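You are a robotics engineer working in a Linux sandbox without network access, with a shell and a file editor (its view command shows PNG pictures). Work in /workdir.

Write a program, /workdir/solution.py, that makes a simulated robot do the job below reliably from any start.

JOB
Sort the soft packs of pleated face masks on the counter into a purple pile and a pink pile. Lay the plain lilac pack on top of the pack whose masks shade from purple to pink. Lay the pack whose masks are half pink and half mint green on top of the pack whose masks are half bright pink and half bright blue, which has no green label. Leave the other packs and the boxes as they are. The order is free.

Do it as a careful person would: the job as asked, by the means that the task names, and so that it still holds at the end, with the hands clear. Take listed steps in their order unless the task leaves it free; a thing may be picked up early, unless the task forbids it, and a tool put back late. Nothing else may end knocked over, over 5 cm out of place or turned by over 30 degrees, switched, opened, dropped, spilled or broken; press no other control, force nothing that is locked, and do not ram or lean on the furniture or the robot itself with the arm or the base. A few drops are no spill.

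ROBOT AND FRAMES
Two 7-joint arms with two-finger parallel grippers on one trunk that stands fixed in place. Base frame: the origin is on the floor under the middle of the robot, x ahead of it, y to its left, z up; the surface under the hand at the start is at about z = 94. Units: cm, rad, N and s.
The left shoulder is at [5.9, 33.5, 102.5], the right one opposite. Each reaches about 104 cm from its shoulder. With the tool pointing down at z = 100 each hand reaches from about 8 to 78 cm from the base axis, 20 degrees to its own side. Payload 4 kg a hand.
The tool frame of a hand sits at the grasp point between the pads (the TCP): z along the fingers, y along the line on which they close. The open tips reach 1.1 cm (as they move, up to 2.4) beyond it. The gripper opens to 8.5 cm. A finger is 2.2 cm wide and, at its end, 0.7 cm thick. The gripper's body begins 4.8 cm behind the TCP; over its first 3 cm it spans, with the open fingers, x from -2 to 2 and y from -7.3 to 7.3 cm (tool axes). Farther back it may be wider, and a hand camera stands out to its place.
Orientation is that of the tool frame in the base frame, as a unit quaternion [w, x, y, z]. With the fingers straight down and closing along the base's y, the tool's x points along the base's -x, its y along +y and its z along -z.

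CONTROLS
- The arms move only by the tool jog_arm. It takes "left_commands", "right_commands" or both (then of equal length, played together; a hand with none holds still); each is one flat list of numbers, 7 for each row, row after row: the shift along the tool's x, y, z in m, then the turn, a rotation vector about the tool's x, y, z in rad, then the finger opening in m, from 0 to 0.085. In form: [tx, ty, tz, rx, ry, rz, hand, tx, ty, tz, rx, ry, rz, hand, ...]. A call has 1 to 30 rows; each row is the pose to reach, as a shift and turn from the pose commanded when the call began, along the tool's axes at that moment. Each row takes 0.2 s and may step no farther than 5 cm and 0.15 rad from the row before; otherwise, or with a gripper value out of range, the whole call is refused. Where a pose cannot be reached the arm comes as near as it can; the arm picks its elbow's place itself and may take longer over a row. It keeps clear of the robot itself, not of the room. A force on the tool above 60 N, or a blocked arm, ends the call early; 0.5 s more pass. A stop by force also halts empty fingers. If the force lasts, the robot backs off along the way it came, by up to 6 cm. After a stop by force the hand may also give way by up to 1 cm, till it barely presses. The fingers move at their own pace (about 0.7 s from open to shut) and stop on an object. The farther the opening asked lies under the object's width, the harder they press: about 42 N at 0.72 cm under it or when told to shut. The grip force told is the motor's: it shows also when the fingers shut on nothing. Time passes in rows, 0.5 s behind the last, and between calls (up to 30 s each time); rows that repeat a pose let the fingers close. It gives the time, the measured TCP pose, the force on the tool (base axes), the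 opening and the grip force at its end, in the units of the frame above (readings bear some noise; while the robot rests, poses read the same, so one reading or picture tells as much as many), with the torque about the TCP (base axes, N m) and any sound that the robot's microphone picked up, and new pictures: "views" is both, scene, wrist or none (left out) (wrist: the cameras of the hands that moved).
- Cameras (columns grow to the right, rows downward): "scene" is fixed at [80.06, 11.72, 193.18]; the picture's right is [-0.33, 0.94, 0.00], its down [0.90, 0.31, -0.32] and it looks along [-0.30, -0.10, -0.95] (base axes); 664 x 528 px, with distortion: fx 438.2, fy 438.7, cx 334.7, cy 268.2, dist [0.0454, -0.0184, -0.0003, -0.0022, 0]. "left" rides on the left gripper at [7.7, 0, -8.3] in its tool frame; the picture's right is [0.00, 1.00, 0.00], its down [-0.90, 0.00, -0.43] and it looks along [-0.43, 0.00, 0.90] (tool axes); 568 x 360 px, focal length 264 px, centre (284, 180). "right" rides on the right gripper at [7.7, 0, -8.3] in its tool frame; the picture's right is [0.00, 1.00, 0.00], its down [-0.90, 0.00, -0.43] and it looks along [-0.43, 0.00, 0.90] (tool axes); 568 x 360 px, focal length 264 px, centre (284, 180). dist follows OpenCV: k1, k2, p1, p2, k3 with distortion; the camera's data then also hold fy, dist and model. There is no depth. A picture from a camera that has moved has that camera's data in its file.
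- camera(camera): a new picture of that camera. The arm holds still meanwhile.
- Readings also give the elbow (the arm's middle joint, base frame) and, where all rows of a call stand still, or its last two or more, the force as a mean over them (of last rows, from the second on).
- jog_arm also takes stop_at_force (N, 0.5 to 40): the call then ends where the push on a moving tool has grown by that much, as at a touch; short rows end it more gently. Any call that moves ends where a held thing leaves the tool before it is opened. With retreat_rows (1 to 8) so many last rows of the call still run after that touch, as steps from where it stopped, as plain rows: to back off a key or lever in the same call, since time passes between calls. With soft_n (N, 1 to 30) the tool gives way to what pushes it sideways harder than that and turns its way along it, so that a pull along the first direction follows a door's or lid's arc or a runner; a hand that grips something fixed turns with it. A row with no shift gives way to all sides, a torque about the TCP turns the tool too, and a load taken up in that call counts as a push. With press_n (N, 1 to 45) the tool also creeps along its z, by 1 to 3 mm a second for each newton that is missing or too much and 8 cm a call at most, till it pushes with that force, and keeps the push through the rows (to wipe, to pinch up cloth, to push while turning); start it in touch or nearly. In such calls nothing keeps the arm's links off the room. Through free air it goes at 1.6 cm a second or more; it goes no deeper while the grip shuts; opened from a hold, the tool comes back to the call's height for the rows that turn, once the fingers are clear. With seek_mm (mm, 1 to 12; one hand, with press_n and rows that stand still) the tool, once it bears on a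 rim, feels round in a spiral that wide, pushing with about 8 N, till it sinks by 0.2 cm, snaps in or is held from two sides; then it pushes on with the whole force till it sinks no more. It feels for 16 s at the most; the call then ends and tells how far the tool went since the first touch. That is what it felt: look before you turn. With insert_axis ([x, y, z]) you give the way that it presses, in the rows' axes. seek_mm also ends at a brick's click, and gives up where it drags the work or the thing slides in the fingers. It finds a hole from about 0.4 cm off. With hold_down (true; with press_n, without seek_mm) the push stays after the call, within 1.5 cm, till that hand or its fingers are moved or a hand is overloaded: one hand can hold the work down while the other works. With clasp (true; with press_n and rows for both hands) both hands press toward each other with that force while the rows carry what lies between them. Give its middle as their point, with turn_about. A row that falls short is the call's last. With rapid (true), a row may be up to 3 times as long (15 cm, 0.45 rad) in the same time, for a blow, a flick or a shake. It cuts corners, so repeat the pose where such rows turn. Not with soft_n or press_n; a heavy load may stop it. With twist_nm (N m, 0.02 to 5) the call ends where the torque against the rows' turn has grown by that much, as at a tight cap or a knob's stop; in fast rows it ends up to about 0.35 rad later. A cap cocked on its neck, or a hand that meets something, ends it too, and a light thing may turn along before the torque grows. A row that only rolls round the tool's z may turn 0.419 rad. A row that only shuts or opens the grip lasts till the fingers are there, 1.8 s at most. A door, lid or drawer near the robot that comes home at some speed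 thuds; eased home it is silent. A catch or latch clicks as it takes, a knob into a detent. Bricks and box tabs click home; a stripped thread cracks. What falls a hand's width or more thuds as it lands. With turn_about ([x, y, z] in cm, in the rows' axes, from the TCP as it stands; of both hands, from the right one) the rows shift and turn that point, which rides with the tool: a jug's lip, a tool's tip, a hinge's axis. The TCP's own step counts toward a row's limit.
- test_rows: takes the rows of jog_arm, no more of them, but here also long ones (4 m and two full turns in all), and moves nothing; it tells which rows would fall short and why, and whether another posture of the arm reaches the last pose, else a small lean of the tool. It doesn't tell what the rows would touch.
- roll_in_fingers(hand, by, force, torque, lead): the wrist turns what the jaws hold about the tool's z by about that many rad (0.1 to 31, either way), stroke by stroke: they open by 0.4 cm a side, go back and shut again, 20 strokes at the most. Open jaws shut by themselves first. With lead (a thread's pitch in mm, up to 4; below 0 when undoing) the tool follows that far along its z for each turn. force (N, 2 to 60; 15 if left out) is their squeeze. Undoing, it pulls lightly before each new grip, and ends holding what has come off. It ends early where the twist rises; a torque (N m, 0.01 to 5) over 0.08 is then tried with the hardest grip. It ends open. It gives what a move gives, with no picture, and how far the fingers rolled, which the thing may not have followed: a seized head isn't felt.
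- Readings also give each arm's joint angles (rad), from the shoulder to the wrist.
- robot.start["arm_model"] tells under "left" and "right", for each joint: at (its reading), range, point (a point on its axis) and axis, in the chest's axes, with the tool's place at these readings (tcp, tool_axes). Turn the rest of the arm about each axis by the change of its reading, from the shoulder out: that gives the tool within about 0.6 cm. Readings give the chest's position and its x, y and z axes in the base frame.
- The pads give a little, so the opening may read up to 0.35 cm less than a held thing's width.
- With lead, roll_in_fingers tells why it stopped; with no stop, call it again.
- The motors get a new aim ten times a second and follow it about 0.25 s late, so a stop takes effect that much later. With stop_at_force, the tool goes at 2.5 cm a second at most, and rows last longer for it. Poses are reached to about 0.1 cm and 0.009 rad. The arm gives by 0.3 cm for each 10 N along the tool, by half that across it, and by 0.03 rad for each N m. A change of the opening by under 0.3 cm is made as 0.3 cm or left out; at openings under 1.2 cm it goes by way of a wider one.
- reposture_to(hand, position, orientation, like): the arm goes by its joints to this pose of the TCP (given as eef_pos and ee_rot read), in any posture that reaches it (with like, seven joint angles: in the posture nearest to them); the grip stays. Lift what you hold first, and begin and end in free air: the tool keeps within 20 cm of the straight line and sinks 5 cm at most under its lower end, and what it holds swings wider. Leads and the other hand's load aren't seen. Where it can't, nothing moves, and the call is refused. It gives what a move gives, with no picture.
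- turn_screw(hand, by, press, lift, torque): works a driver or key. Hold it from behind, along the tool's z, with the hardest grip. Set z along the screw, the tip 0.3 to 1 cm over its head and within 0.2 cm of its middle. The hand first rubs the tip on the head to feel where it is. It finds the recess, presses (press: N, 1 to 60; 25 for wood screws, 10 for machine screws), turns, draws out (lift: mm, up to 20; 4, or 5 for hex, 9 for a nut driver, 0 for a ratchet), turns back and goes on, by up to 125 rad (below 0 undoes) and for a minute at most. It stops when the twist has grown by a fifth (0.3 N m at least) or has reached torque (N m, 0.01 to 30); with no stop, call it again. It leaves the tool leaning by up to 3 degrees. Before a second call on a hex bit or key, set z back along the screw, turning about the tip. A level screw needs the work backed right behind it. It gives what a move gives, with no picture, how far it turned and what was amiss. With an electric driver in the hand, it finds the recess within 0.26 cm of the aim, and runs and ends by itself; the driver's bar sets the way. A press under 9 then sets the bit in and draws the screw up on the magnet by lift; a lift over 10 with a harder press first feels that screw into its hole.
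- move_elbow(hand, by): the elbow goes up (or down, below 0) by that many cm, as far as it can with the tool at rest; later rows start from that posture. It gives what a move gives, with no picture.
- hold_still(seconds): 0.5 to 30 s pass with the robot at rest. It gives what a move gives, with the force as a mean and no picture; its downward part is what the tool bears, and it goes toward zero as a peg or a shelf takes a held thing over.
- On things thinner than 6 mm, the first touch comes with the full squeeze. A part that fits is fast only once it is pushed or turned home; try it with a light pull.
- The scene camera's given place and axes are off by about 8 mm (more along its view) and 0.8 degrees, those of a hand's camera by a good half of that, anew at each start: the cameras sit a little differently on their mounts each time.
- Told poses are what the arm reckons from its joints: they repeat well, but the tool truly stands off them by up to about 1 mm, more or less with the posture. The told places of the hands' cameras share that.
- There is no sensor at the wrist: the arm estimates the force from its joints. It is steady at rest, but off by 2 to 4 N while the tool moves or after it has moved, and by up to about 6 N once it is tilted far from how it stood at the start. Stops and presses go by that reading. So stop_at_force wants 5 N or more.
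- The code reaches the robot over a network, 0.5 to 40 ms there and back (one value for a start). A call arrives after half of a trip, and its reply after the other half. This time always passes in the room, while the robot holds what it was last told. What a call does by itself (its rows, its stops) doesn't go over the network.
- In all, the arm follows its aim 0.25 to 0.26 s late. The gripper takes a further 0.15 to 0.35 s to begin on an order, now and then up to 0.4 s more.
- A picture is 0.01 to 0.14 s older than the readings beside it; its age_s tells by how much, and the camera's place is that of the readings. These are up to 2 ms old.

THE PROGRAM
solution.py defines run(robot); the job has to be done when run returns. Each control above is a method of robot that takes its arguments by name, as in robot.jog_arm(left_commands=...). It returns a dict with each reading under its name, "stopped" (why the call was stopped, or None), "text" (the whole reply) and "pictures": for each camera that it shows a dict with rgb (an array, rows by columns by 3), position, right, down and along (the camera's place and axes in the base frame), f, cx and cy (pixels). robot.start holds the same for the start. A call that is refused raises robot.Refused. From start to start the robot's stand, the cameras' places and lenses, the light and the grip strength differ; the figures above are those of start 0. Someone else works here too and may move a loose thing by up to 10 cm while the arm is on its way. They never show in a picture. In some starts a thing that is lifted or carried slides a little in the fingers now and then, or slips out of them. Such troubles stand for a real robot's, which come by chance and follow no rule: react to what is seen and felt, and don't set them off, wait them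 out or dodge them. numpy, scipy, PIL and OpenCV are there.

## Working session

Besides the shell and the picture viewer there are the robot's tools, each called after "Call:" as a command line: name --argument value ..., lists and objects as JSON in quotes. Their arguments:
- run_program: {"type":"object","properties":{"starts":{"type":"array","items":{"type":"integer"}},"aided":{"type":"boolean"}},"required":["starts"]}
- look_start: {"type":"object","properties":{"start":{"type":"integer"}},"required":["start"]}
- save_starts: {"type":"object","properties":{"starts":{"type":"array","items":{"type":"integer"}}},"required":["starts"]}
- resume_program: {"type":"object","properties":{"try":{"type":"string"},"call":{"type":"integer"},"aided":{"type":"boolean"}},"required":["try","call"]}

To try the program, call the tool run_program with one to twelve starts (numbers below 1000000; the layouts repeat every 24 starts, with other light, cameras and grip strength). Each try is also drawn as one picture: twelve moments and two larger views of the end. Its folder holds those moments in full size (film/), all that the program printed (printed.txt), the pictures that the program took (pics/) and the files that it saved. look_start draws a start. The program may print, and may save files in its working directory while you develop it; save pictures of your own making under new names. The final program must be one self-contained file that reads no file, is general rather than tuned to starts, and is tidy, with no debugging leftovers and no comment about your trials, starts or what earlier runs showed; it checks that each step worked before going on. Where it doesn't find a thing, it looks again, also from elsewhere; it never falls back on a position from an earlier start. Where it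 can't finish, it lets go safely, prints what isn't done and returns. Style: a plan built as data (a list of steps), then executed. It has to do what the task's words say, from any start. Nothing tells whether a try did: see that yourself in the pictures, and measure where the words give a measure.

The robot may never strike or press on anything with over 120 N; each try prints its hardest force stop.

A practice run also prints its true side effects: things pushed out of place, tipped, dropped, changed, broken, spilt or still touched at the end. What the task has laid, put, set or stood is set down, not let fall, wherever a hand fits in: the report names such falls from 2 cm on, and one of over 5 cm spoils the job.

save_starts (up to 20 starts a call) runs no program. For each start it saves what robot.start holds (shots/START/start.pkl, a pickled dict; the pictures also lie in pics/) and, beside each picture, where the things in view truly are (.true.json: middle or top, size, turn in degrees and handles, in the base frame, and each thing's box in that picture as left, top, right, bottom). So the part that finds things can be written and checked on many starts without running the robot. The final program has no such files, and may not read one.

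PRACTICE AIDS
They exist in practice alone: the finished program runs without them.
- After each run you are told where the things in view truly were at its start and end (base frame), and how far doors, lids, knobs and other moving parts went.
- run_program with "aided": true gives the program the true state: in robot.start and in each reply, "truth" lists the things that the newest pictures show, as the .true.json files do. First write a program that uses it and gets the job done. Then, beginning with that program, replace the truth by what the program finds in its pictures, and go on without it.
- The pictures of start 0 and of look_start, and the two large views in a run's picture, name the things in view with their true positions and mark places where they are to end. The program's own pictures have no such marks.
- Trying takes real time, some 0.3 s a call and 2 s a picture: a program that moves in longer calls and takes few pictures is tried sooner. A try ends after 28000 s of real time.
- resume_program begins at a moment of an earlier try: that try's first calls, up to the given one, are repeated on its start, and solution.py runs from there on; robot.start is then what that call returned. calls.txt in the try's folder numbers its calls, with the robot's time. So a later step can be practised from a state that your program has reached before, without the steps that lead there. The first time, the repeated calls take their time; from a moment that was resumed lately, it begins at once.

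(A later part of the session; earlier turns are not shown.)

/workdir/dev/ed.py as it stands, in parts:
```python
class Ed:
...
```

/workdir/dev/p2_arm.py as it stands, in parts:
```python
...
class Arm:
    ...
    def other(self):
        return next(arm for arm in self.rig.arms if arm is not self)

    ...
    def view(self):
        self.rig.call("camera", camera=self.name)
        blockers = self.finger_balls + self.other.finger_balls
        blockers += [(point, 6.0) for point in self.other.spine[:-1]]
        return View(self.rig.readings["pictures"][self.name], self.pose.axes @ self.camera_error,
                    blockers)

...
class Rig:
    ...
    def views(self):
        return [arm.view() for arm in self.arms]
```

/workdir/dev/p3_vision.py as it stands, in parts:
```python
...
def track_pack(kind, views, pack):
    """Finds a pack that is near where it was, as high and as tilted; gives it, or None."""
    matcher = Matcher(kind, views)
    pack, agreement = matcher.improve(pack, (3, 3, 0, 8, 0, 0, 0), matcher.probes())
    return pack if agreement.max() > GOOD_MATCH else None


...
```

```bash
cd /workdir && ls dev && cat dev/build.sh && wc -l dev/p*.py && cat dev/p1_head.py dev/p4_task.py
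```

```text
am.py
build.sh
cam.py
crop.py
cs.py
dbg.py
ds.py
e1.py
e2.py
e3.py
e4.py
e5.py
e6.py
ed.py
fake.py
fc.py
fc2.py
ff.py
ff2.py
kin.py
ks.py
ks2.py
ks3.py
lg.py
lib.py
ls.py
lt.py
ly.py
m0.png
m1.png
m2.png
m3.png
mont.py
op.py
p1_head.py
p2_arm.py
p2_arm_old.py
p3_stub.py
p3_vision.py
p4_old.py
p4_task.py
pm.py
rs.py
scan.py
simik.py
sm.py
t1.py
t2.py
t3.py
tex.py
v.png
v.py
vt.py
vt2.py
vt3.py
x1.py
x2.py
x3.py
x4.py
xa.py
xb.py
xc.py
cd /workdir; cat dev/p1_head.py dev/p3_vision.py dev/p2_arm.py dev/p4_task.py "$@" > solution.py; python3 -m py_compile solution.py
   37 dev/p1_head.py
  254 dev/p2_arm.py
  234 dev/p2_arm_old.py
   33 dev/p3_stub.py
  193 dev/p3_vision.py
  216 dev/p4_old.py
  402 dev/p4_task.py
    6 dev/pm.py
 1375 total
"""Sorts soft packs of face masks into a purple pile and a pink pile.

A pack is found by its colours, pinched at one end, lifted till it hangs and draped
over the pack below, far end first. Lengths are in cm, in the base frame.
"""
from collections import namedtuple
from itertools import cycle

import cv2
import numpy as np
from scipy.ndimage import map_coordinates
from scipy.spatial.transform import Rotation

UP = np.array([0.0, 0.0, 1.0])
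COUNTER_Z = 94.0


class Trouble(Exception):
    """A step did not work."""


def heading(yaw):
    """The level unit vector at yaw degrees from the base's x."""
    return np.array([np.cos(np.radians(yaw)), np.sin(np.radians(yaw)), 0.0])


def distance(first, second):
    return np.linalg.norm(np.subtract(first, second))


def wrap(degrees, period=360.0):
    return (degrees + period / 2) % period - period / 2


def grid(*values):
    """Every combination of the values, one in each row."""
    return np.stack(np.meshgrid(*values), -1).reshape(-1, len(values))


# ---------------------------------------------------------------------------- grips

def seen(pack, kind):
    if pack is None:
        raise Trouble(f"the {kind.name} pack cannot be made out")
    return pack


def pitched(yaw, pitch):
    """The way of fingers that point along yaw and pitch degrees down, and the way up from them."""
    cos, sin = np.cos(np.radians(pitch)), np.sin(np.radians(pitch))
    return cos * heading(yaw) - sin * UP, sin * heading(yaw) + cos * UP


class EdgeGrip(namedtuple("EdgeGrip", "pitch skew roll")):
    """Holds a pack by its overhanging foot, with one finger below and one above."""

    DEPTH = 3.2                 # how much of the pack lies between the pads
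    PINCH = 0.5                 # the opening that holds it without crushing it
    # Rows of forward, up and pitch for the lower fingertip; on leaving also the opening.
    APPROACH = [(-4, 17), (1, 6.5), (-4, 5), (-4, -0.4), (-0.2, -0.4)]
    PEEL = [(4, 3, 40), (5, 7, 40), (8, 11, 36), (12, 15, 32), (16, 19, 26), (21, 25, 20)]
    DRAPE = [(15.5, 23, 15), (15, 19.5, 15), (10.5, 17, 24), (6.5, 13.5, 32), (3.2, 9, 36),
             (1, 4.5, 38), (0, 1.7, 38)]
    LEAVE = [(-0.3, 1.4, 38, 3), (-1.3, 1.4, 54, 4.5), (-8.5, 1.8, 54, 4.5), (-9, 18, 45, 4.5)]
    UNHOOK = [(0, 1.7, 36, 3), (0.6, 4.8, 21, 4), (-7, 4.5, 24, 4), (-8, 18, 35, 4)]

    @classmethod
    def choices(cls):
        """Every such grip, with its cost."""
        return {cls(pitch, skew, roll): 0.04 * (pitch - 35) + 0.25 * abs(skew)
                for pitch, skew, roll in grid((35, 42, 50), (-20, -10, -4, 0, 4, 10, 20), (0, 180))}

    def pose(self, point, yaw, pitch, opening=PINCH, depth=0.0):
        """Puts the lower pad, depth behind its tip, at a point of a pack that lies along yaw."""
        along, closing = pitched(yaw, pitch)
        axes = np.column_stack([np.cross(closing, along), closing, along])
        axes = axes @ Rotation.from_euler("YZ", [self.skew, self.roll], degrees=True).as_matrix()
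        point = point + depth * along + opening / 2 * closing - tip_reach(opening) * axes[:, 2]
        return Pose(point, axes, opening)

    def at_foot(self, pack, forward, up, opening=WIDE_OPEN):
        edge = pack.at(-PACK_HALF) - PACK_THICK / 2 * UP
        return self.pose(edge + forward * heading(pack.yaw) + up * UP, pack.yaw, self.pitch,
                         opening, self.DEPTH)

    def over(self, place, forward, up, pitch, opening=PINCH):
        """A pose relative to the spot where the pack is let go."""
        point = place.at(self.DEPTH - PACK_HALF) + forward * heading(place.yaw) + up * UP
        return self.pose(point, place.yaw, pitch, opening)

    def approach(self, pack):
        """Leads by a peek from above, with the fingers aside, to the grip round the foot."""
        hover, peek, *rest = [self.at_foot(pack, forward, up) for forward, up in self.APPROACH]
        return [hover, peek._replace(point=peek.point - 4 * peek.axes[:, 0]), *rest]

    def lifting(self, pack):
        edge = pack._replace(bend=0).at(-PACK_HALF)
        return [self.pose(edge + forward * heading(pack.yaw) + up * UP, pack.yaw,
                          min(pitch, self.pitch)) for forward, up, pitch in self.PEEL]

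    def laying(self, place):
        """Sets the flap of the hanging pack down and swings the foot down about it."""
        spot, far = place.at(self.DEPTH - PACK_HALF), place.at(PACK_HALF)
        stretch = 1 + (far[2] - spot[2]) / self.DRAPE[1][1]
        return [self.over(place, forward, up * stretch, pitch) for forward, up, pitch in self.DRAPE]

    def leaving(self, place):
        return [self.over(place, *row) for row in self.LEAVE]

    def take(self, arm, kind, pack):
        """Measures the foot from two sides, slides the lower finger under it and shuts."""
        arm.follow(self.approach(pack)[1:2])
        views = [arm.view()]
        pack = seen(track_pack(kind, views + [arm.other.view()], pack), kind)
        arm.follow(self.approach(pack)[2:4], step=2.0)
        pack = seen(fit_foot(kind, views + [arm.view()], pack), kind)
        arm.follow(self.approach(pack)[4:], step=1.5)
        raised = pack._replace(bend=min(pack.bend, 0))
        shut = self.at_foot(raised, 0.1, 2.5, self.PINCH)
        arm.follow([self.at_foot(raised, -0.2, 0)] + [shut] * 4, step=0.3)
        return pack

    def release(self, arm, place, look, hooked=False):
        """Tips the foot off the lower finger and draws back briskly; gives whether it came off.

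        A foot that follows has hooked on the pad and is pinched again. Held higher on a flat
        finger, it lifts off the pad.
        """
        rows = self.UNHOOK if hooked else self.LEAVE
        opened, tipped, out, above = [self.over(place, *row) for row in rows]
        arm.follow([opened] * 4 + [tipped], step=1.5, turn=0.07)
        arm.follow([out, out], step=10.0, turn=0.3, rapid=True)
        pack = look()
        if pack and (place.at(0) - pack.at(0)) @ heading(place.yaw) > 5.5:
            arm.follow([self.over(place, *rows[2][:3])] * 4, step=0.3)
            return False
        arm.follow([above], step=1.5)
        return True


class TopGrip(namedtuple("TopGrip", "pitch turn")):
    """Pinches up a fold along the middle of a pack that has no room beneath its foot."""

    SPAN = 7.0
    MIDDLE = sum(MASKS) / 2

    @classmethod
    def choices(cls):
        """Every such grip, with its cost."""
        return {cls(pitch, end + skew): 0.04 * abs(pitch - 65) + 0.08 * abs(skew)
                for pitch, end, skew in grid((45, 55, 65, 80), (0, 180), (-20, 0, 20))}

    def pose(self, pack, up, opening=0.0):
        """Puts both fingertips, side by side, so far over the middle of the masks."""
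        along, top = pitched(pack.yaw + self.turn, self.pitch - np.clip(up - 4, 0, 12))
        axes = np.column_stack([top, np.cross(along, top), along])
        point = pack.at(self.MIDDLE) + (up + 1.1 * top[2]) * UP
        return Pose(point - tip_reach(opening) * along, axes, opening)

    def approach(self, pack):
        return [self.pose(pack, up, self.SPAN) for up in (18, 4, 1.2, -2)]

    def lifting(self, pack):
        return [self.pose(pack, up) for up in (4, COUNTER_Z + 20 - pack.z)]

    def laying(self, place):
        return self.lifting(place)[::-1] + [self.pose(place, 1.0)]

    def leaving(self, place):
        return [self.pose(place, up, self.SPAN) for up in (1.4, 4, 18)]

    def take(self, arm, kind, pack):
        """Comes down till it touches, then shuts while it presses lightly."""
        _, low, near, deepest = self.approach(pack)
        arm.follow([low, near], step=2.0)
        arm.jog(between(near, deepest, 0.2, 0.1), stop_at_force=5)
        up = 1.2 + arm.pose.point[2] - near.point[2]
        shutting = [self.pose(pack, up, opening) for opening in np.linspace(self.SPAN, 0, 12)]
        arm.jog(shutting + shutting[-1:] * 2, press_n=7, insert_axis=(-UP @ near.axes).tolist())
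        if arm.reading("opening") < 0.1:
            arm.follow([self.pose(pack, up + 1, self.SPAN)] * 4, step=0.5)
            raise Trouble(f"the fingers caught no fold of the {kind.name} pack")
        return pack

    def release(self, arm, place, look, hooked=False):
        opened, *rising = self.leaving(place)
        arm.follow([opened] * 3, step=0.4)
        arm.follow(rising, step=1.5)
        return True


# ---------------------------------------------------------------------------- steps

HAND_CAMERA = np.array([7.7, 0.0, -8.3])
CLEAR_Z = COUNTER_Z + 23        # above this, a hand is in free air
# Pairs of places for the hands' cameras, each with the point that it looks at.
LOOKOUTS = [{"left": ((42, 48, 140), (56, 10, 97)), "right": ((42, -44, 140), (56, -3, 97))},
            {"left": ((48, 28, 144), (70, 14, 95)), "right": ((48, -28, 144), (70, -14, 95))},
            {"left": ((38, 45, 142), (38, 15, 95)), "right": ((38, -45, 142), (38, -15, 95))}]
NEAT = (2.2, 14)                # shift and turn within which a pack is let go without a new try
PILED = (5.0, 35)               # shift and turn within which two packs make a pile


class Pile:
    """One pack that goes on another, with what has been seen and decided about them."""

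    def __init__(self, top_kind, bottom_kind):
        self.top_kind, self.bottom_kind = top_kind, bottom_kind
        self.top = self.bottom = self.arm = self.grip = self.aim = None
        self.done = False
        self.failures = 0

    def __str__(self):
        return f"the {self.top_kind.name} pack on the {self.bottom_kind.name} pack"

    def place(self, yaw):
        """Where to lay the top pack, with its flap toward the end that is nearer to yaw.

        On a pack that leans, the place lies a little uphill, as the top pack settles downhill.
        """
        uphill = np.clip(5 * self.bottom.lean, -1, 1)
        pack = Pack(*self.bottom.at(0, uphill), *self.bottom[3:])._replace(bend=0)
        if abs(wrap(pack.yaw - yaw)) <= 90:
            return pack
        return pack._replace(yaw=wrap(pack.yaw + 180), slope=-pack.slope, lean=-pack.lean)

    def within(self, shift, turn):
        return (distance(self.top[:2], self.bottom[:2]) <= shift
                and abs(wrap(self.top.yaw - self.bottom.yaw, 180)) <= turn)


def lookout_pose(eye, point):
    """The pose in which a hand's camera looks from eye at point, over the fingers."""
    eye = np.array(eye, float)
    sight = (point - eye) / np.linalg.norm(point - eye)
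    level = np.cross(sight, UP) / np.linalg.norm(np.cross(sight, UP))
    axes = np.column_stack([np.cross(level, sight), level, sight])
    axes = axes @ Rotation.from_euler("y", 11, degrees=True).as_matrix()
    return Pose(eye - axes @ HAND_CAMERA, axes, WIDE_OPEN)


def go_to_lookout(arm, lookouts=LOOKOUTS[0]):
    """Backs the empty hand out, raises it and takes it to its lookout."""
    pose = lookout_pose(*lookouts[arm.name])
    point, axes, opening = arm.pose
    if np.linalg.norm(point - pose.point) < 2:
        return
    if point[2] < CLEAR_Z - 10:
        point = point - 5 * axes[:, 2]
        arm.jog(between(arm.pose, Pose(point, axes, max(opening, 4.0)), 1.5, 0.1))
    if point[2] < CLEAR_Z or opening < WIDE_OPEN:
        raised = Pose(point + max(0, CLEAR_Z - point[2]) * UP, axes, WIDE_OPEN)
        arm.jog(between(arm.pose, raised, 3.0, 0.1))
    if arm.begin([[pose]], [0]) is None:
        raise Trouble(f"the {arm.name} hand cannot reach its lookout")


def survey(rig, pile):
    """Finds both packs, if need be from several lookouts, and sees whether they are piled."""
    for lookouts in LOOKOUTS:
        for arm in sorted(rig.arms, key=lambda arm: arm is not pile.arm):
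            go_to_lookout(arm, lookouts)
        views = rig.views()
        top = find_pack(pile.top_kind, views, pile.top)
        pile.top = top or pile.top
        covered = top and pile.bottom and pile.within(PACK_HALF, 90)
        bottom = pile.bottom if covered else find_pack(pile.bottom_kind, views, pile.bottom)
        pile.bottom = bottom or pile.bottom
        pile.done = bool(covered) and pile.within(*PILED)
        if top and bottom:
            return
    missing = pile.bottom_kind if top else pile.top_kind
    raise Trouble(f"the {missing.name} pack is not to be seen from any lookout")


def choose_grip(rig, pile):
    """Picks a hand and a grip that can go the whole way, and takes the hand over the pack."""
    for arm in rig.arms:
        go_to_lookout(arm)
    top = pile.top
    overhangs = top.z > COUNTER_Z + 5.2 and top.at(-PACK_HALF)[2] > COUNTER_Z + 3.7
    outward = wrap(pile.bottom.yaw, 180)
    for style in (EdgeGrip, TopGrip) if overhangs and pile.failures < 4 else (TopGrip,):
        grips, costs = zip(*style.choices().items())
        for aim in (pile.place(outward), pile.place(outward + 180)):
            paths = [whole_way(grip, top, aim) for grip in grips]
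            for arm in sorted(rig.arms, key=lambda arm: -SIDE[arm.name] * top.y):
                number = arm.begin(paths, costs)
                if number is not None:
                    pile.arm, pile.grip, pile.aim = arm, grips[number], aim
                    return
    raise Trouble(f"no hand can carry the {pile.top_kind.name} pack to its pile")


def whole_way(grip, pack, place):
    return grip.approach(pack) + grip.lifting(pack) + grip.laying(place) + grip.leaving(place)


def take(rig, pile):
    pile.top = seen(find_pack(pile.top_kind, rig.views(), pile.top), pile.top_kind)
    if not pile.arm.can_follow(whole_way(pile.grip, pile.top, pile.aim)):
        raise Trouble(f"the {pile.top_kind.name} pack is out of this grip's reach")
    pile.top = pile.grip.take(pile.arm, pile.top_kind, pile.top)


def lift(rig, pile):
    pile.arm.follow(pile.grip.lifting(pile.top), step=1.5)
    left = find_pack(pile.top_kind, [pile.arm.other.view()], pile.top)
    if left and distance(left[:3], pile.top[:3]) < 8:
        raise Trouble(f"the {pile.top_kind.name} pack did not come up with the hand")


def carry(rig, pile):
    """Takes the pack over its pile and looks where the lower pack lies now."""
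    pile.arm.follow(pile.grip.laying(pile.aim)[:1], step=2.5, turn=0.07)
    for lookouts in LOOKOUTS:
        go_to_lookout(pile.arm.other, lookouts)
        views = rig.views()
        bottom = (track_pack(pile.bottom_kind, views, pile.bottom)
                  or find_pack(pile.bottom_kind, views, pile.bottom))
        if bottom:
            break
    go_to_lookout(pile.arm.other)
    pile.bottom = seen(bottom, pile.bottom_kind)
    pile.aim = pile.place(pile.aim.yaw)


def corrected(aim, lies, place, turn):
    """The aim, turned so far, that takes a pack to its place, if the last aim left it as it lies."""
    offset = np.array([aim.x - lies.x, aim.y - lies.y, 0.0])
    along, across = offset @ heading(place.yaw - turn), offset @ heading(place.yaw - turn + 90)
    return Pack(*place.at(along, across), aim.yaw + turn, *place[4:])


def look_at_laid(rig, pile):
    """Finds the top pack on its pile, with its foot raised by the hand; gives it, or None."""
    expected = pile.aim._replace(z=pile.aim.z + PACK_THICK, bend=-0.5)
    return track_pack(pile.top_kind, rig.views(), expected)


def lay(rig, pile):
    """Lays the pack down and looks at it; if it lies askew, lifts it and lays it anew."""
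    arm, grip, place = pile.arm, pile.grip, pile.place(pile.aim.yaw)
    for tries_left in (2, 1, 0):
        way_down = grip.laying(pile.aim)
        arm.follow(way_down, step=1.2, turn=0.07)
        lies = look_at_laid(rig, pile)
        pile.top = lies or place
        if pile.within(*NEAT) or not pile.within(8, 40) or not tries_left:
            return
        aims = [corrected(pile.aim, lies, place, share * wrap(place.yaw - lies.yaw))
                for share in (1, 0.5, 0)]
        aims = [aim for aim in aims
                if arm.can_follow(way_down[::-1] + grip.laying(aim) + grip.leaving(aim))]
        if not aims:
            return
        arm.follow(way_down[::-1], step=1.5)
        pile.aim = aims[0]


def let_go(rig, pile):
    for hooked in (False, True, True):
        if pile.grip.release(pile.arm, pile.aim, lambda: look_at_laid(rig, pile), hooked):
            return
        lay(rig, pile)
    raise Trouble(f"the {pile.top_kind.name} pack clings to the fingers")


def inspect(rig, pile):
    survey(rig, pile)
    if not pile.done:
        raise Trouble(f"the {pile.top_kind.name} pack does not lie squarely on its pile")


def free_hand(pile):
    """After a failed step: sets down what the hand may still hold, before it opens."""
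    arm = pile.arm
    if arm is None or arm.opening > 1 or "left the tool" in str(arm.rig.readings["stopped"]):
        return
    try:
        way_down = pile.grip.laying(pile.aim)
        nearest = np.argmin([np.linalg.norm(pose.point - arm.pose.point) for pose in way_down])
        if np.linalg.norm(way_down[nearest].point - arm.pose.point) > 8:
            nearest = 0
            rise = max(0, way_down[0].point[2] - arm.pose.point[2])
            arm.follow([arm.pose._replace(point=arm.pose.point + rise * UP)], step=1.2)
        arm.follow(way_down[nearest:], step=1.2, turn=0.07)
        pile.grip.release(arm, pile.aim, lambda: None)
    except Trouble:
        now = arm.pose
        low = now._replace(point=np.append(now.point[:2], COUNTER_Z + 3))
        arm.jog(between(now, low, 2.0, 0.1), stop_at_force=6)
        arm.follow([arm.pose._replace(opening=4.0)] * 4)


# ---------------------------------------------------------------------------- plan

Step = namedtuple("Step", "action pile")
MAX_FAILURES = 6


def make_plan(piles):
    actions = (survey, choose_grip, take, lift, carry, lay, let_go, inspect)
    plan = [Step(action, pile) for pile in piles for action in actions]
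    return plan + [Step(inspect, pile) for pile in piles[:-1]]


def execute(rig, plan):
    """Runs the steps; after one that fails, begins that pile's steps again."""
    index = 0
    while index < len(plan):
        action, pile = plan[index]
        index += 1
        if pile.failures >= MAX_FAILURES or (pile.done and action is not inspect):
            continue
        try:
            action(rig, pile)
        except Trouble as trouble:
            print(f"{action.__name__} failed: {trouble}")
            pile.failures += 1
            index = plan.index(Step(survey, pile))
            attempt(free_hand, pile)


def attempt(action, subject):
    try:
        action(subject)
    except Trouble as trouble:
        print(f"{action.__name__} failed: {trouble}")


def run(robot):
    rig = Rig(robot)
    piles = [Pile(LILAC, PURPLE_PINK), Pile(PINK_MINT, PINK_BLUE)]
    execute(rig, make_plan(piles))
    for arm in rig.arms:
        attempt(go_to_lookout, arm)
    for pile in piles:
        print(f"{'Done' if pile.done else 'NOT done'}: {pile}.")
```

```bash
cd /workdir && cat dev/p3_vision.py dev/p2_arm.py
```

```text
# ---------------------------------------------------------------------------- cameras

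# How much more purple than green, and how much more blue than red (log ratios), with leeways.
Colour = namedtuple("Colour", "purple blue purple_leeway blue_leeway")


class Camera:
    def __init__(self, picture, shift=0.0):
        self.position = np.array(picture["position"]) + shift
        self.axes = np.array([picture["right"], picture["down"], picture["along"]])
        self.focal, self.centre = picture["f"], (picture["cx"], picture["cy"])

    def project(self, points):
        """The column, the row and the depth of each point."""
        x, y, depth = np.moveaxis((points - self.position) @ self.axes.T, -1, 0)
        scale = self.focal / np.maximum(depth, 0.01)
        return self.centre[0] + scale * x, self.centre[1] + scale * y, depth

    def sample(self, image, points):
        """The image's value where each point shows; 0 outside the picture."""
        column, row, _ = self.project(points)
        return map_coordinates(image, [row, column], order=1)


def mount_error(picture, tool):
    """How far a hand's camera sits off its told place (tool axes), by its view of the fingers.

    The wide open fingers each show a light rim, with dark faces beside and behind it.
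    """
    inner, outer, back = 4.42, 4.92, -2.65
    marks = []
    for side in (-1, 1):
        marks += [((1.1, side * inner, z), (0, side, 0)) for z in np.linspace(-2.5, 0.7, 12)]
        marks += [((1.1, side * outer, z), (0, -side, 0)) for z in np.linspace(-2.5, -0.4, 8)]
        marks += [((1.1, side * y, back), (0, 0, 1)) for y in np.linspace(4.48, 4.86, 10)]
    edges, inward = np.array(marks).transpose(1, 0, 2)
    camera = Camera(picture)
    light = np.log(cv2.GaussianBlur(picture["rgb"].mean(2), (0, 0), 0.8) + 10)
    error = np.zeros(3)
    for span, count, gap, full in ((1.8, 33, 0.1, 0.25), (0.15, 15, 0.05, 1.0)):
        errors = error + grid(*[np.linspace(-span, span, count)] * 3)
        rim, beside = (camera.sample(light, tool.point + (points - errors[:, None]) @ tool.axes.T)
                       for points in (edges + gap * inward, edges - gap * inward))
        error = errors[np.tanh((rim - beside) / full).mean(1).argmax()]
    return error


class View(Camera):
    """A picture as evidence for colours: 1 where one shows, -1 where not, 0 where it is hidden."""

    def __init__(self, picture, shift, blockers):
        super().__init__(picture, shift)
        rgb = picture["rgb"].astype(np.float32)
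        red, green, blue = np.moveaxis(np.log(cv2.GaussianBlur(rgb, (0, 0), 1.0) + 1), 2, 0)
        purple = (red + blue) / 2 - green
        self.purple, self.blue = purple - np.median(purple), blue - red
        light = rgb.mean(2)
        self.lit = np.clip((light / np.percentile(light, 98) - 0.15) / 0.2, 0, 1)
        self.free = np.ones(light.shape, np.uint8)
        for point, radius in blockers:
            column, row, depth = self.project(point)
            if depth > 2 * radius:
                size = round(self.focal * radius / depth)
                cv2.circle(self.free, (round(column), round(row)), size, 0, -1)

    def evidence(self, colour):
        miss = (((self.purple - colour.purple) / colour.purple_leeway) ** 2
                + ((self.blue - colour.blue) / colour.blue_leeway) ** 2)
        return (2 * self.lit / (1 + miss ** 3) - 1) * self.free


# ---------------------------------------------------------------------------- packs

PACK_HALF = 12.5                # from a pack's middle to its foot, and to the end of its clear flap
PACK_THICK = 1.1
MASKS = (-11.2, 6.8)            # where the masks begin and end, from the middle toward the flap
MASKS_HALF_WIDTH = 4.9
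OVERHANG = 8.5                  # the length at the foot that may bend over an edge
GOOD_MATCH, FAIR_MATCH = 0.42, 0.38

Kind = namedtuple("Kind", "name bands rim", defaults=[0.0])     # rim: colour that shows round the edge
Band = namedtuple("Band", "colour right left")
PINK = Colour(0.31, 0.07, 0.12, 0.27)
LILAC = Kind("lilac", [Band(Colour(0.11, 0.36, 0.065, 0.27), -5, 5)], rim=0.5)
PURPLE_PINK = Kind("purple and pink", [Band(Colour(0.24, 0.52, 0.075, 0.27), -5, 0),
                                       Band(PINK, 2.8, 5)])
PINK_MINT = Kind("pink and green", [Band(PINK, -5, -1.3),
                                    Band(Colour(-0.24, 0.47, 0.13, 0.35), 1.5, 5)])
PINK_BLUE = Kind("pink and blue", [Band(PINK, -5, -1),
                                   Band(Colour(-0.06, 1.0, 0.14, 0.35), 1.8, 5)])


class Pack(namedtuple("Pack", "x y z yaw slope lean bend")):
    """A lying pack: the middle of its top, its way from foot to flap, its rise along that way
    and to the left, and by how many rad its foot hangs down."""

    def at(self, along, across=0.0):
        """A point of the top; with arrays for the fields or the arguments, many points."""
        free = np.maximum(0, OVERHANG - PACK_HALF - along)
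        half = self.bend * free / OVERHANG / 2
        chord = free * np.sinc(half / np.pi)
        along = along + free - chord * np.cos(half)
        cos, sin = np.cos(np.radians(self.yaw)), np.sin(np.radians(self.yaw))
        height = self.slope * along + self.lean * across - chord * np.sin(half)
        return np.stack([self.x + cos * along - sin * across,
                         self.y + sin * along + cos * across, self.z + height], -1)


class Matcher:
    """Rates how well packs of one kind, many at once, agree with some views."""

    def __init__(self, kind, views, worst_band_weight=0.5):
        self.kind, self.worst_band_weight = kind, worst_band_weight
        self.maps = [[(view, view.evidence(band.colour)) for view in views] for band in kind.bands]

    def probes(self, spacing=0.6, gaps=(0.15, 0.8, 0.4, 1.5), up_to=PACK_HALF):
        """For each band: places on either side of the masks' outline, and 1 within, -1 without."""
        side = MASKS_HALF_WIDTH
        outline = [(along, way * side, 0, -way) for way in (-1, 1)
                   for along in np.arange(MASKS[0] + 0.8, MASKS[1] - 0.5, spacing)]
        outline += [(end, across, -np.sign(end), 0) for end in MASKS
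                    for across in np.linspace(0.8 - side, side - 0.8, round(14 / spacing))]
        probes = np.array([(along + sign * gap * forward, across + sign * gap * left, sign, across)
                           for (along, across, forward, left), gap in zip(outline, cycle(gaps))
                           for sign in (1, -1) if along < up_to])
        return [probes[(probes[:, 3] >= band.right) & (probes[:, 3] <= band.left), :3].T
                for band in self.kind.bands]

    def agreement(self, packs, probes):
        """By view and pack: 1 for a perfect match and 0 for none."""
        many = Pack(*packs.T[..., None])
        bands = []
        for maps, (along, across, sign) in zip(self.maps, probes):
            points = many.at(along, across)
            bands.append([view.sample(image, points) @ sign / len(sign) for view, image in maps])
        mean = np.mean(bands, 0)
        return mean + self.worst_band_weight * (np.min(bands, 0) - mean)

    def rate(self, packs, probes):
        """The agreement with all views, less a little for tilting, sagging or curling up."""
        slope, lean, bend = packs[:, 4:].T
        oddness = slope ** 2 + lean ** 2 + np.maximum(bend / 4, -bend) ** 2
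        return self.agreement(packs, probes).mean(0) - 0.2 * oddness

    def improve(self, seeds, spread, probes):
        """The best pack that differential evolution breeds, and each view's agreement with it."""
        random, size = np.random.default_rng(0), 70
        packs = random.normal(np.resize(seeds, (size, 7)), spread)
        ratings = self.rate(packs, probes)
        for _ in range(60):
            good = packs[random.choice(np.argsort(-ratings)[:size // 6], size)]
            steps = good - packs + random.permutation(packs) - random.permutation(packs)
            trials = packs + random.uniform(0.4, 0.9, (size, 1)) * steps
            trial_ratings = self.rate(trials, probes)
            better = trial_ratings > ratings
            packs[better], ratings[better] = trials[better], trial_ratings[better]
        best = packs[ratings.argmax()]
        return Pack(*best), self.agreement(best[None], probes)[:, 0]


def find_pack(kind, views, expected=None):
    """Searches the whole counter for a lying pack; gives it, or None.

    A pack of one colour looks alike from both ends: its flap is taken to point the expected
    way, or else away from the robot.
    """
    matcher = Matcher(kind, views)
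    turns = np.arange(-180, 180, 20) if len(kind.bands) > 1 else np.arange(-80, 90, 20)
    seeds = grid(np.arange(18, 95, 3), np.arange(-60, 61, 3), COUNTER_Z + np.array([2, 5, 8]),
                 turns + (expected.yaw if expected else 0), 0, 0, 0)
    seeds = seeds[np.argsort(-matcher.rate(seeds, matcher.probes(5.0, [1.8])))[:12]]
    if expected:
        seeds[-3:] = expected
    seeds[:, 3] = seeds[0, 3] + wrap(seeds[:, 3] - seeds[0, 3])
    pack, agreement = matcher.improve(seeds, (1, 1, 1, 6, 0.08, 0.08, 0.3), matcher.probes())
    return pack if agreement.max() > GOOD_MATCH and pack.z < COUNTER_Z + 12 else None


def track_pack(kind, views, pack):
    """Finds a pack that is near where it was, as high and as tilted; gives it, or None."""
    matcher = Matcher(kind, views)
    pack, agreement = matcher.improve(pack, (3, 3, 0, 8, 0, 0, 0), matcher.probes())
    return pack if agreement.max() > GOOD_MATCH else None


def fit_foot(kind, views, pack):
    """Shifts a pack till its foot fits all of some close views; gives it, or None."""
    matcher = Matcher(kind, views, worst_band_weight=0)
    probes = matcher.probes(0.2, [0.06, 0.3, 0.15, 0.7], MASKS[0] + 4)
    pack, agreement = matcher.improve(pack, (0.4, 0.4, 0.5, 2, 0, 0.04, 0), probes)
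    return Pack(*pack.at(kind.rim), *pack[3:]) if agreement.min() > FAIR_MATCH else None


# ---------------------------------------------------------------------------- arms

SIDE = {"left": 1, "right": -1}
MAST = np.array([-3.4, 0.0])    # the robot's own mast, between the shoulders
GIRTH = np.array([8.5] * 14 + [3.0])    # room kept round each point of an arm's spine
FINGER_BALLS = [(0.4, 0.5, 1.0), (0.5, 1.7, 1.2), (0.8, 3, 1.5), (1.5, 5, 2.2)]   # out, back, radius
WIDE_OPEN = 8.5
MAX_ROWS = 30

Pose = namedtuple("Pose", "point axes opening")
Choice = namedtuple("Choice", "merit number angles")


def tip_reach(opening):
    """How far the fingertips stand out beyond the TCP."""
    return 2.4 - 1.3 * (opening / WIDE_OPEN) ** 2


def between(first, last, step, turn):
    """Evenly spaced poses after the first, up to the last."""
    spin = Rotation.from_matrix(first.axes.T @ last.axes).as_rotvec()
    shift, grip = last.point - first.point, last.opening - first.opening
    count = int(np.ceil(max(np.linalg.norm(shift) / step, np.linalg.norm(spin) / turn,
                            abs(grip) / 2 / step, 1)))
    return [Pose(first.point + part * shift,
                 first.axes @ Rotation.from_rotvec(part * spin).as_matrix(),
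                 first.opening + part * grip)
            for part in np.arange(1, count + 1) / count]


class Kinematics:
    """One arm's joints; every method works on many postures at once."""

    TURN_WEIGHT = 30.0

    def __init__(self, model, chest, chest_axes):
        self.rest = np.array(model["at"])
        self.low, self.high = np.array(model["range"]).T
        self.points = np.array(model["point"]) @ chest_axes + chest
        axes = np.array(model["axis"]) @ chest_axes
        self.axes = axes / np.linalg.norm(axes, axis=1, keepdims=True)
        self.tcp = np.array(model["tcp"]) @ chest_axes + chest
        self.tool = (np.array(model["tool_axes"]) @ chest_axes).T

    def forward(self, angles):
        """The TCP, the tool's axes, and a point on and the way of each joint's axis."""
        turn = np.tile(np.eye(3), (len(angles), 1, 1))
        shift = np.zeros((len(angles), 3))
        points, axes = [], []
        for point, axis, change in zip(self.points, self.axes, (angles - self.rest).T):
            points.append(turn @ point + shift)
            axes.append(turn @ axis)
            turn = turn @ Rotation.from_rotvec(change[:, None] * axis).as_matrix()
            shift = points[-1] - turn @ point
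        return turn @ self.tcp + shift, turn @ self.tool, np.stack(points, 1), np.stack(axes, 1)

    def solve(self, angles, point, tool, rounds):
        """Goes toward a pose by the least change of the joints; also gives what is missing."""
        for done in range(rounds + 1):
            tcp, now, points, axes = self.forward(angles)
            spin = Rotation.from_matrix(tool @ now.transpose(0, 2, 1)).as_rotvec()
            error = np.hstack([point - tcp, self.TURN_WEIGHT * spin])
            if done == rounds:
                return angles, np.linalg.norm(error, axis=1)
            slopes = np.dstack([np.cross(axes, tcp[:, None] - points), self.TURN_WEIGHT * axes])
            damped = slopes.transpose(0, 2, 1) @ slopes + 4 * np.eye(6)
            change = (slopes @ np.linalg.solve(damped, error[..., None]))[..., 0]
            change /= np.maximum(1, np.abs(change).max(1, keepdims=True) / 0.5)
            angles = np.clip(angles + change, self.low, self.high)

    def spine(self, angles):
        """Points along the middle of the arm, from the shoulder to the TCP."""
        tcp, _, points, _ = self.forward(angles)
        knots = [points[:, 1], points[:, 3], points[:, 5], tcp]
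        return np.stack([a + part * (b - a) for a, b in zip(knots, knots[1:])
                         for part in np.linspace(0, 1, 5)], 1)

    def room(self, angles, other_spine):
        """The least margin, in cm, to joint ends, dead centres, mast, counter and other arm."""
        spine = self.spine(angles)
        joints = np.minimum(angles - self.low, self.high - angles)
        joints[:, 3] *= 2.5
        _, shoulder, upper, _, lower, wrist, _ = angles.T
        dead_centres = np.hypot([shoulder, shoulder, wrist], [wrist, np.cos(upper), np.cos(lower)])
        apart = np.linalg.norm(spine[:, :, None] - other_spine, axis=3) - GIRTH - GIRTH[:, None]
        return np.minimum.reduce([
            12 * joints.min(1),
            0.5 + 8 * dead_centres.min(0),
            np.linalg.norm(spine[..., :2] - MAST, axis=2).min(1) - 9,
            np.linalg.norm(spine[:, 4, :2] - MAST, axis=1) - 16,
            spine[:, 4:10, 2].min(1) - (COUNTER_Z + 14),
            apart.min((1, 2))])


class Arm:
    """One arm: moves along poses in the base frame and looks through its hand's camera."""

    SEEDS = 1000
    LEAST_ROOM, AMPLE_ROOM = 0.5, 3.0

    def __init__(self, rig, name):
        self.rig, self.name = rig, name
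        start = rig.readings
        self.joints = Kinematics(start["arm_model"][name], np.array(start["chest position"]),
                                 np.array(start["chest axes"]))
        self.opening = min(self.reading("opening"), WIDE_OPEN)
        self.camera_error = mount_error(start["pictures"][name], self.pose)

    def reading(self, what):
        return self.rig.readings[f"{self.name}_{what}"]

    @property
    def other(self):
        return next(arm for arm in self.rig.arms if arm is not self)

    @property
    def angles(self):
        return np.array([self.reading("joint angles")])

    @property
    def pose(self):
        w, x, y, z = self.reading("ee_rot")
        axes = Rotation.from_quat([x, y, z, w]).as_matrix()
        return Pose(np.array(self.reading("eef_pos")), axes, self.opening)

    @property
    def spine(self):
        return self.joints.spine(self.angles)[0]

    @property
    def finger_balls(self):
        """Balls, as middle and radius, that cover the fingers."""
        point, axes, opening = self.pose
        return [(point + axes @ (0, side * (opening / 2 + out), tip_reach(opening) - back), radius)
                for side in (-1, 1) for out, back, radius in FINGER_BALLS]

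    def view(self):
        self.rig.call("camera", camera=self.name)
        blockers = self.finger_balls + self.other.finger_balls
        blockers += [(point, 6.0) for point in self.other.spine[:-1]]
        return View(self.rig.readings["pictures"][self.name], self.pose.axes @ self.camera_error,
                    blockers)

    def _room_along(self, angles, points, tools):
        """The least room of each posture on its way through its own row of poses."""
        other = self.other.spine
        least = self.joints.room(angles, other)
        for leg in range(1, points.shape[1]):
            shift = points[:, leg] - points[:, leg - 1]
            spin = Rotation.from_matrix(
                tools[:, leg - 1].transpose(0, 2, 1) @ tools[:, leg]).as_rotvec()
            count = int(max(np.abs(shift).max() / 4, np.abs(spin).max() / 0.2)) + 1
            for part in np.arange(1, count + 1) / count:
                tool = tools[:, leg - 1] @ Rotation.from_rotvec(part * spin).as_matrix()
                angles, miss = self.joints.solve(angles, points[:, leg - 1] + part * shift, tool, 3)
                least = np.minimum(least, np.where(miss < 0.5, self.joints.room(angles, other), -9))
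        return least

    def can_follow(self, path):
        """Whether the path can be run from the present posture."""
        path = [self.pose] + path
        points = np.array([[pose.point for pose in path]])
        tools = np.array([[pose.axes for pose in path]])
        return self._room_along(self.angles, points, tools)[0] > self.LEAST_ROOM - 1.5

    def _choices(self, paths, costs):
        """Postures from which one of the equally long paths can be run, the best first."""
        random = self.rig.random
        which = np.resize(np.arange(len(paths)), min(self.SEEDS, 200 * len(paths)))
        points = np.array([[pose.point for pose in path] for path in paths])[which]
        tools = np.array([[pose.axes for pose in path] for path in paths])[which]
        seeds = 0.8 * random.uniform(self.joints.low, self.joints.high, (len(which), 7))
        seeds[:len(which) // 3] = (seeds[:len(which) // 3] + 3 * self.angles) / 4
        choices = []
        for spread in (0.3, 0.15, 0.0):
            angles, miss = self.joints.solve(seeds, points[:, 0], tools[:, 0], 20)
            found = np.flatnonzero(miss < 0.2)
            if not len(found):
                break
            angles, numbers = angles[found], which[found]
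            room = self._room_along(angles, points[found], tools[found])
            merit = (np.minimum(room, self.AMPLE_ROOM) - 10 * (room < self.LEAST_ROOM)
                     - np.array(costs)[numbers] - 0.3 * np.abs(angles - self.angles).max(1))
            choices += [Choice(merit[i], numbers[i], angles[i])
                        for i in np.flatnonzero(room >= self.LEAST_ROOM)]
            best = np.argsort(-merit)[:12]
            seeds = random.normal(angles[random.choice(best, len(which))], spread)
        return sorted(choices, key=lambda choice: -choice.merit)

    def begin(self, paths, costs):
        """Goes through free air to the start of the best path; gives its number, or None."""
        refused = []
        for choice in self._choices(paths, costs):
            if len(refused) >= 6 or any(np.abs(choice.angles - old).max() < 0.7 for old in refused):
                continue
            pose = paths[choice.number][0]
            x, y, z, w = Rotation.from_matrix(pose.axes).as_quat().tolist()
            try:
                self.rig.call("reposture_to", hand=self.name, position=pose.point.tolist(),
                              orientation=[w, x, y, z], like=choice.angles.tolist())
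            except Trouble:
                refused.append(choice.angles)
                continue
            self._check_arrival(pose)
            return choice.number
        return None

    def follow(self, path, step=3.0, turn=0.12, **options):
        """Runs straight from pose to pose, by at most step cm and turn rad a row."""
        poses = [self.pose]
        for pose in path:
            poses += between(poses[-1], pose, step, turn)
        for first in range(1, len(poses), MAX_ROWS):
            piece = poses[first:first + MAX_ROWS]
            self.jog(piece, **options)
            self._check_arrival(piece[-1])

    def jog(self, poses, **options):
        """Sends one row for each pose; gives why the call was stopped, if it was."""
        base, rows = self.pose, []
        for pose in poses:
            rows += (base.axes.T @ (pose.point - base.point) / 100).tolist()
            rows += Rotation.from_matrix(base.axes.T @ pose.axes).as_rotvec().tolist()
            rows.append(float(np.clip(pose.opening / 100, 0, 0.085)))
        self.rig.call("jog_arm", **{f"{self.name}_commands": rows}, **options)
        self.opening = poses[-1].opening
        return self.rig.readings["stopped"]

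    def _check_arrival(self, pose):
        if self.rig.readings["stopped"]:
            raise Trouble(f"the {self.name} arm stopped: {self.rig.readings['stopped']}")
        if np.linalg.norm(self.pose.point - pose.point) > 1.2:
            raise Trouble(f"the {self.name} arm fell short of its aim")


class Rig:
    """The robot with its latest readings."""

    def __init__(self, robot):
        self.robot = robot
        self.readings = dict(robot.start)
        self.random = np.random.default_rng(0)
        self.arms = [Arm(self, name) for name in SIDE]

    def call(self, control, **arguments):
        try:
            self.readings.update(getattr(self.robot, control)(**arguments))
        except self.robot.Refused as refusal:
            raise Trouble(f"{control} was refused: {refusal}") from refusal

    def views(self):
        return [arm.view() for arm in self.arms]
```

```bash
cd /workdir/dev && cat dbg.py ly.py ed.py pm.py sm.py && python3 - <<'E'
from ed import Ed
with Ed('p4_task') as R:
    R("return track_pack(pile.top_kind, rig.views(), expected)","return track_pack(pile.top_kind, [pile.arm.other.view()], expected)")
E
cd .. && sh dev/build.sh dev/dbg.py && ls
```

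```text
np.set_printoptions(precision=1,suppress=True,linewidth=170)
import pickle,time
LOG=[];STEP=[''];LAST={}
_call=Rig.call
def trace(*a):
    with open('trace.txt','a') as f:print(*a,file=f)
def _dbg_call(self,control,**a):
    _call(self,control,**a);L=self.readings
    LOG.append({k:v for k,v in L.items() if k not in('pictures','arm_model')}|{'control':control,'step':STEP[0],'pic':L['pictures'][a['camera']] if control=='camera' else None,'cam':a.get('camera')})
    with open('log.pkl','ab') as f:pickle.dump(LOG[-1],f)
    if control=='camera':return
    h=a.get('hand') or ('left' if 'left_commands' in a else 'right')
    extra=[l for l in L['text'].split('\n') if l and not l.startswith(('time','left_','right_','chest')) and 'joints allow' not in l]
    trace(len(LOG),STEP[0],control[:4],L['time'],h,np.array(L[h+'_eef_pos']),'op',L[h+'_opening'],'F',L[h+'_wrist_force'],*extra,L['stopped'] or '')
    if (extra or L['stopped']) and 'as much as was asked' not in L['text']:print('!!',len(LOG),L['time'],[e[:130] for e in extra])
Rig.call=_dbg_call
def T(rig,n):
    return ([t for t in rig.readings.get('truth',[]) if t['name'].startswith(n)] or [{}])[0]
def _wrap(f):
    def g(*a):
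        if not(f.__name__=='survey' and STEP[0]=='inspect' and DEPTH[0]):STEP[0]=f.__name__
        DEPTH[0]+=1
        try:f(*a)
        finally:DEPTH[0]-=1
        if f.__name__=='choose_grip':trace('GRIP',a[1].arm.name,type(a[1].grip).__name__,np.array(a[1].grip))
    g.__name__=f.__name__;return g
DEPTH=[0]
for _n in 'survey choose_grip take lift carry lay let_go inspect free_hand'.split():globals()[_n]=_wrap(globals()[_n])
_imp=Matcher.improve
def _dbg_imp(self,*a):
    p,g=_imp(self,*a);trace('   fit',len(LOG),self.kind.name,np.array(p[:4]),np.array2string(np.r_[p[4:],9,g],precision=2),'foot',np.array2string(p.at(-12.5),precision=2));return p,g
Matcher.improve=_dbg_imp
"""true error of each lay, and the pivot in the fingers"""
import sys;sys.path.insert(0,'/workdir/dev')
from lg import *
import glob,os
def wrap(d,p=360):return (d+p/2)%p-p/2
runs=[os.path.basename(r) for a in sys.argv[1:] for r in sorted(glob.glob('/workdir/runs/'+a+'*'))]
for h,n,b,byaw in(('left','lilac','purple',113),('right','pink and g','pink and b',191)):
  for run in runs:
    L=load(run);o=[run,h[0]];B=None
    g=[x for x in open(f'/workdir/runs/{run}/trace.txt') if x.startswith('GRIP '+h)];o.append(''.join(x[x.index('['):].strip() for x in g))
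    def st(l):
        p=np.array(l[h+'_eef_pos']);A=Rotation.from_quat(np.roll(l[h+'_ee_rot'],-1)).as_matrix();tip=p+2.4*A[:,2];t=T(l,n)
        if 'corners' not in t:return None
        k=ends(t,tip);f=k[2:].mean(0);e=k[2]-k[3];d=k[:2].mean(0)-f;c=k.mean(0)
        return (tip-f)@A[:,2],np.degrees(np.arctan((e@A[:,2])/(e@A[:,0]))),wrap(np.degrees(np.arctan2(d[1],d[0]))-byaw,180),np.array(t['centre']),np.linalg.norm(tip-f)
    for i,l in enumerate(L):
        if T(l,b):B=np.array(T(l,b)['centre'])
        if l['control']=='camera' or i==0 or np.abs(np.array(l[h+'_eef_pos'])-L[i-1][h+'_eef_pos']).max()<.1:continue
        s=st(l)
        if s is None or B is None:continue
        u=np.array([np.cos(np.radians(byaw+180)),np.sin(np.radians(byaw+180))]);e=(s[3]-B)[:2];e='%.1f %.1f %.0f'%(e@u,u[0]*e[1]-u[1]*e[0],s[2])
        if l['step']=='lift':o+=['| d %.1f p %.0f'%s[:2]]
        if l['step']=='lay' and l[h+'_eef_pos'][2]<106:o+=['| lay d %.1f p %.0f'%s[:2],'e',e]
        if l['step']=='let_go' and (i==len(L)-1 or L[i+1]['step']!='let_go' or L[i+1]['cam']):o+=['| END',e]
    print(*o)
class Ed:
    def __init__(s,f):s.p=f'/workdir/dev/{f}.py'
    def __enter__(s):s.s=open(s.p).read();return s
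    def __exit__(s,t,*a):
        if not t:open(s.p,'w').write(s.s)
    def __call__(s,a,b):
        assert s.s.count(a)==1,(s.s.count(a),a)
        s.s=s.s.replace(a,b)
    def span(s,a,b,new):
        i=s.s.index(a);j=s.s.index(b,i) if b else len(s.s);s.s=s.s[:i]+new+s.s[j:]
import sys;sys.path.insert(0,'/workdir/dev')
from lg import *;from mont import mont;import cv2
L=load(sys.argv[1]);I=[int(a)-1 for a in sys.argv[2:]] or [i for i,l in enumerate(L) if l['pic']]
ims=[np.ascontiguousarray((255*(L[i]['pic']['rgb'][...,::-1]/255)**.7).astype('uint8')) for i in I]
for i,m in zip(I,ims):cv2.putText(m,f"{i+1} {L[i]['step']} {L[i]['cam']}",(3,14),0,.5,(0,255,255))
mont(ims,3,1)
"""summary of depth, pivot and drag"""
import sys;sys.path.insert(0,'/workdir/dev')
from lg import *
for run in sys.argv[1:]:
    L=load(run)
    for h,n in(('left','lilac'),('right','pink and g')):
        o=[run,h[0]];last=None;S={}
        for i,l in enumerate(L):
            p=np.array(l[h+'_eef_pos'])
            if l['control']=='camera' or (last is not None and np.abs(last-p).max()<.1):continue
            last=p;A=Rotation.from_quat(np.roll(l[h+'_ee_rot'],-1)).as_matrix();tip=p+2.4*A[:,2];t=T(l,n)
            if 'corners' not in t:continue
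            k=ends(t,tip);f=k[2:].mean(0);e=k[2]-k[3]
            S.setdefault(l['step'],[]).append(((tip-f)@A[:,2],np.degrees(np.arctan((e@A[:,2])/(e@A[:,0]))),np.array(t['centre']),(l[h+'_opening'],l[h+'_grasp_force'])))
        for s in('pinch','take','lift','carry','drape','lay'):
            if s in S:o+=[s[0],'%.1f %3.0f'%S[s][-1][:2]]
        S['drape']=S.get('drape',S.get('lay'))
        if 'let_go' in S and S['drape']:o+=['op',S['drape'][-1][3],'drag',np.array([np.linalg.norm((x[2]-S['drape'][-1][2])[:2]) for x in S['let_go']])]
        print(*o)
__pycache__
dev
pics
runs
shots
solution.py
start0
```

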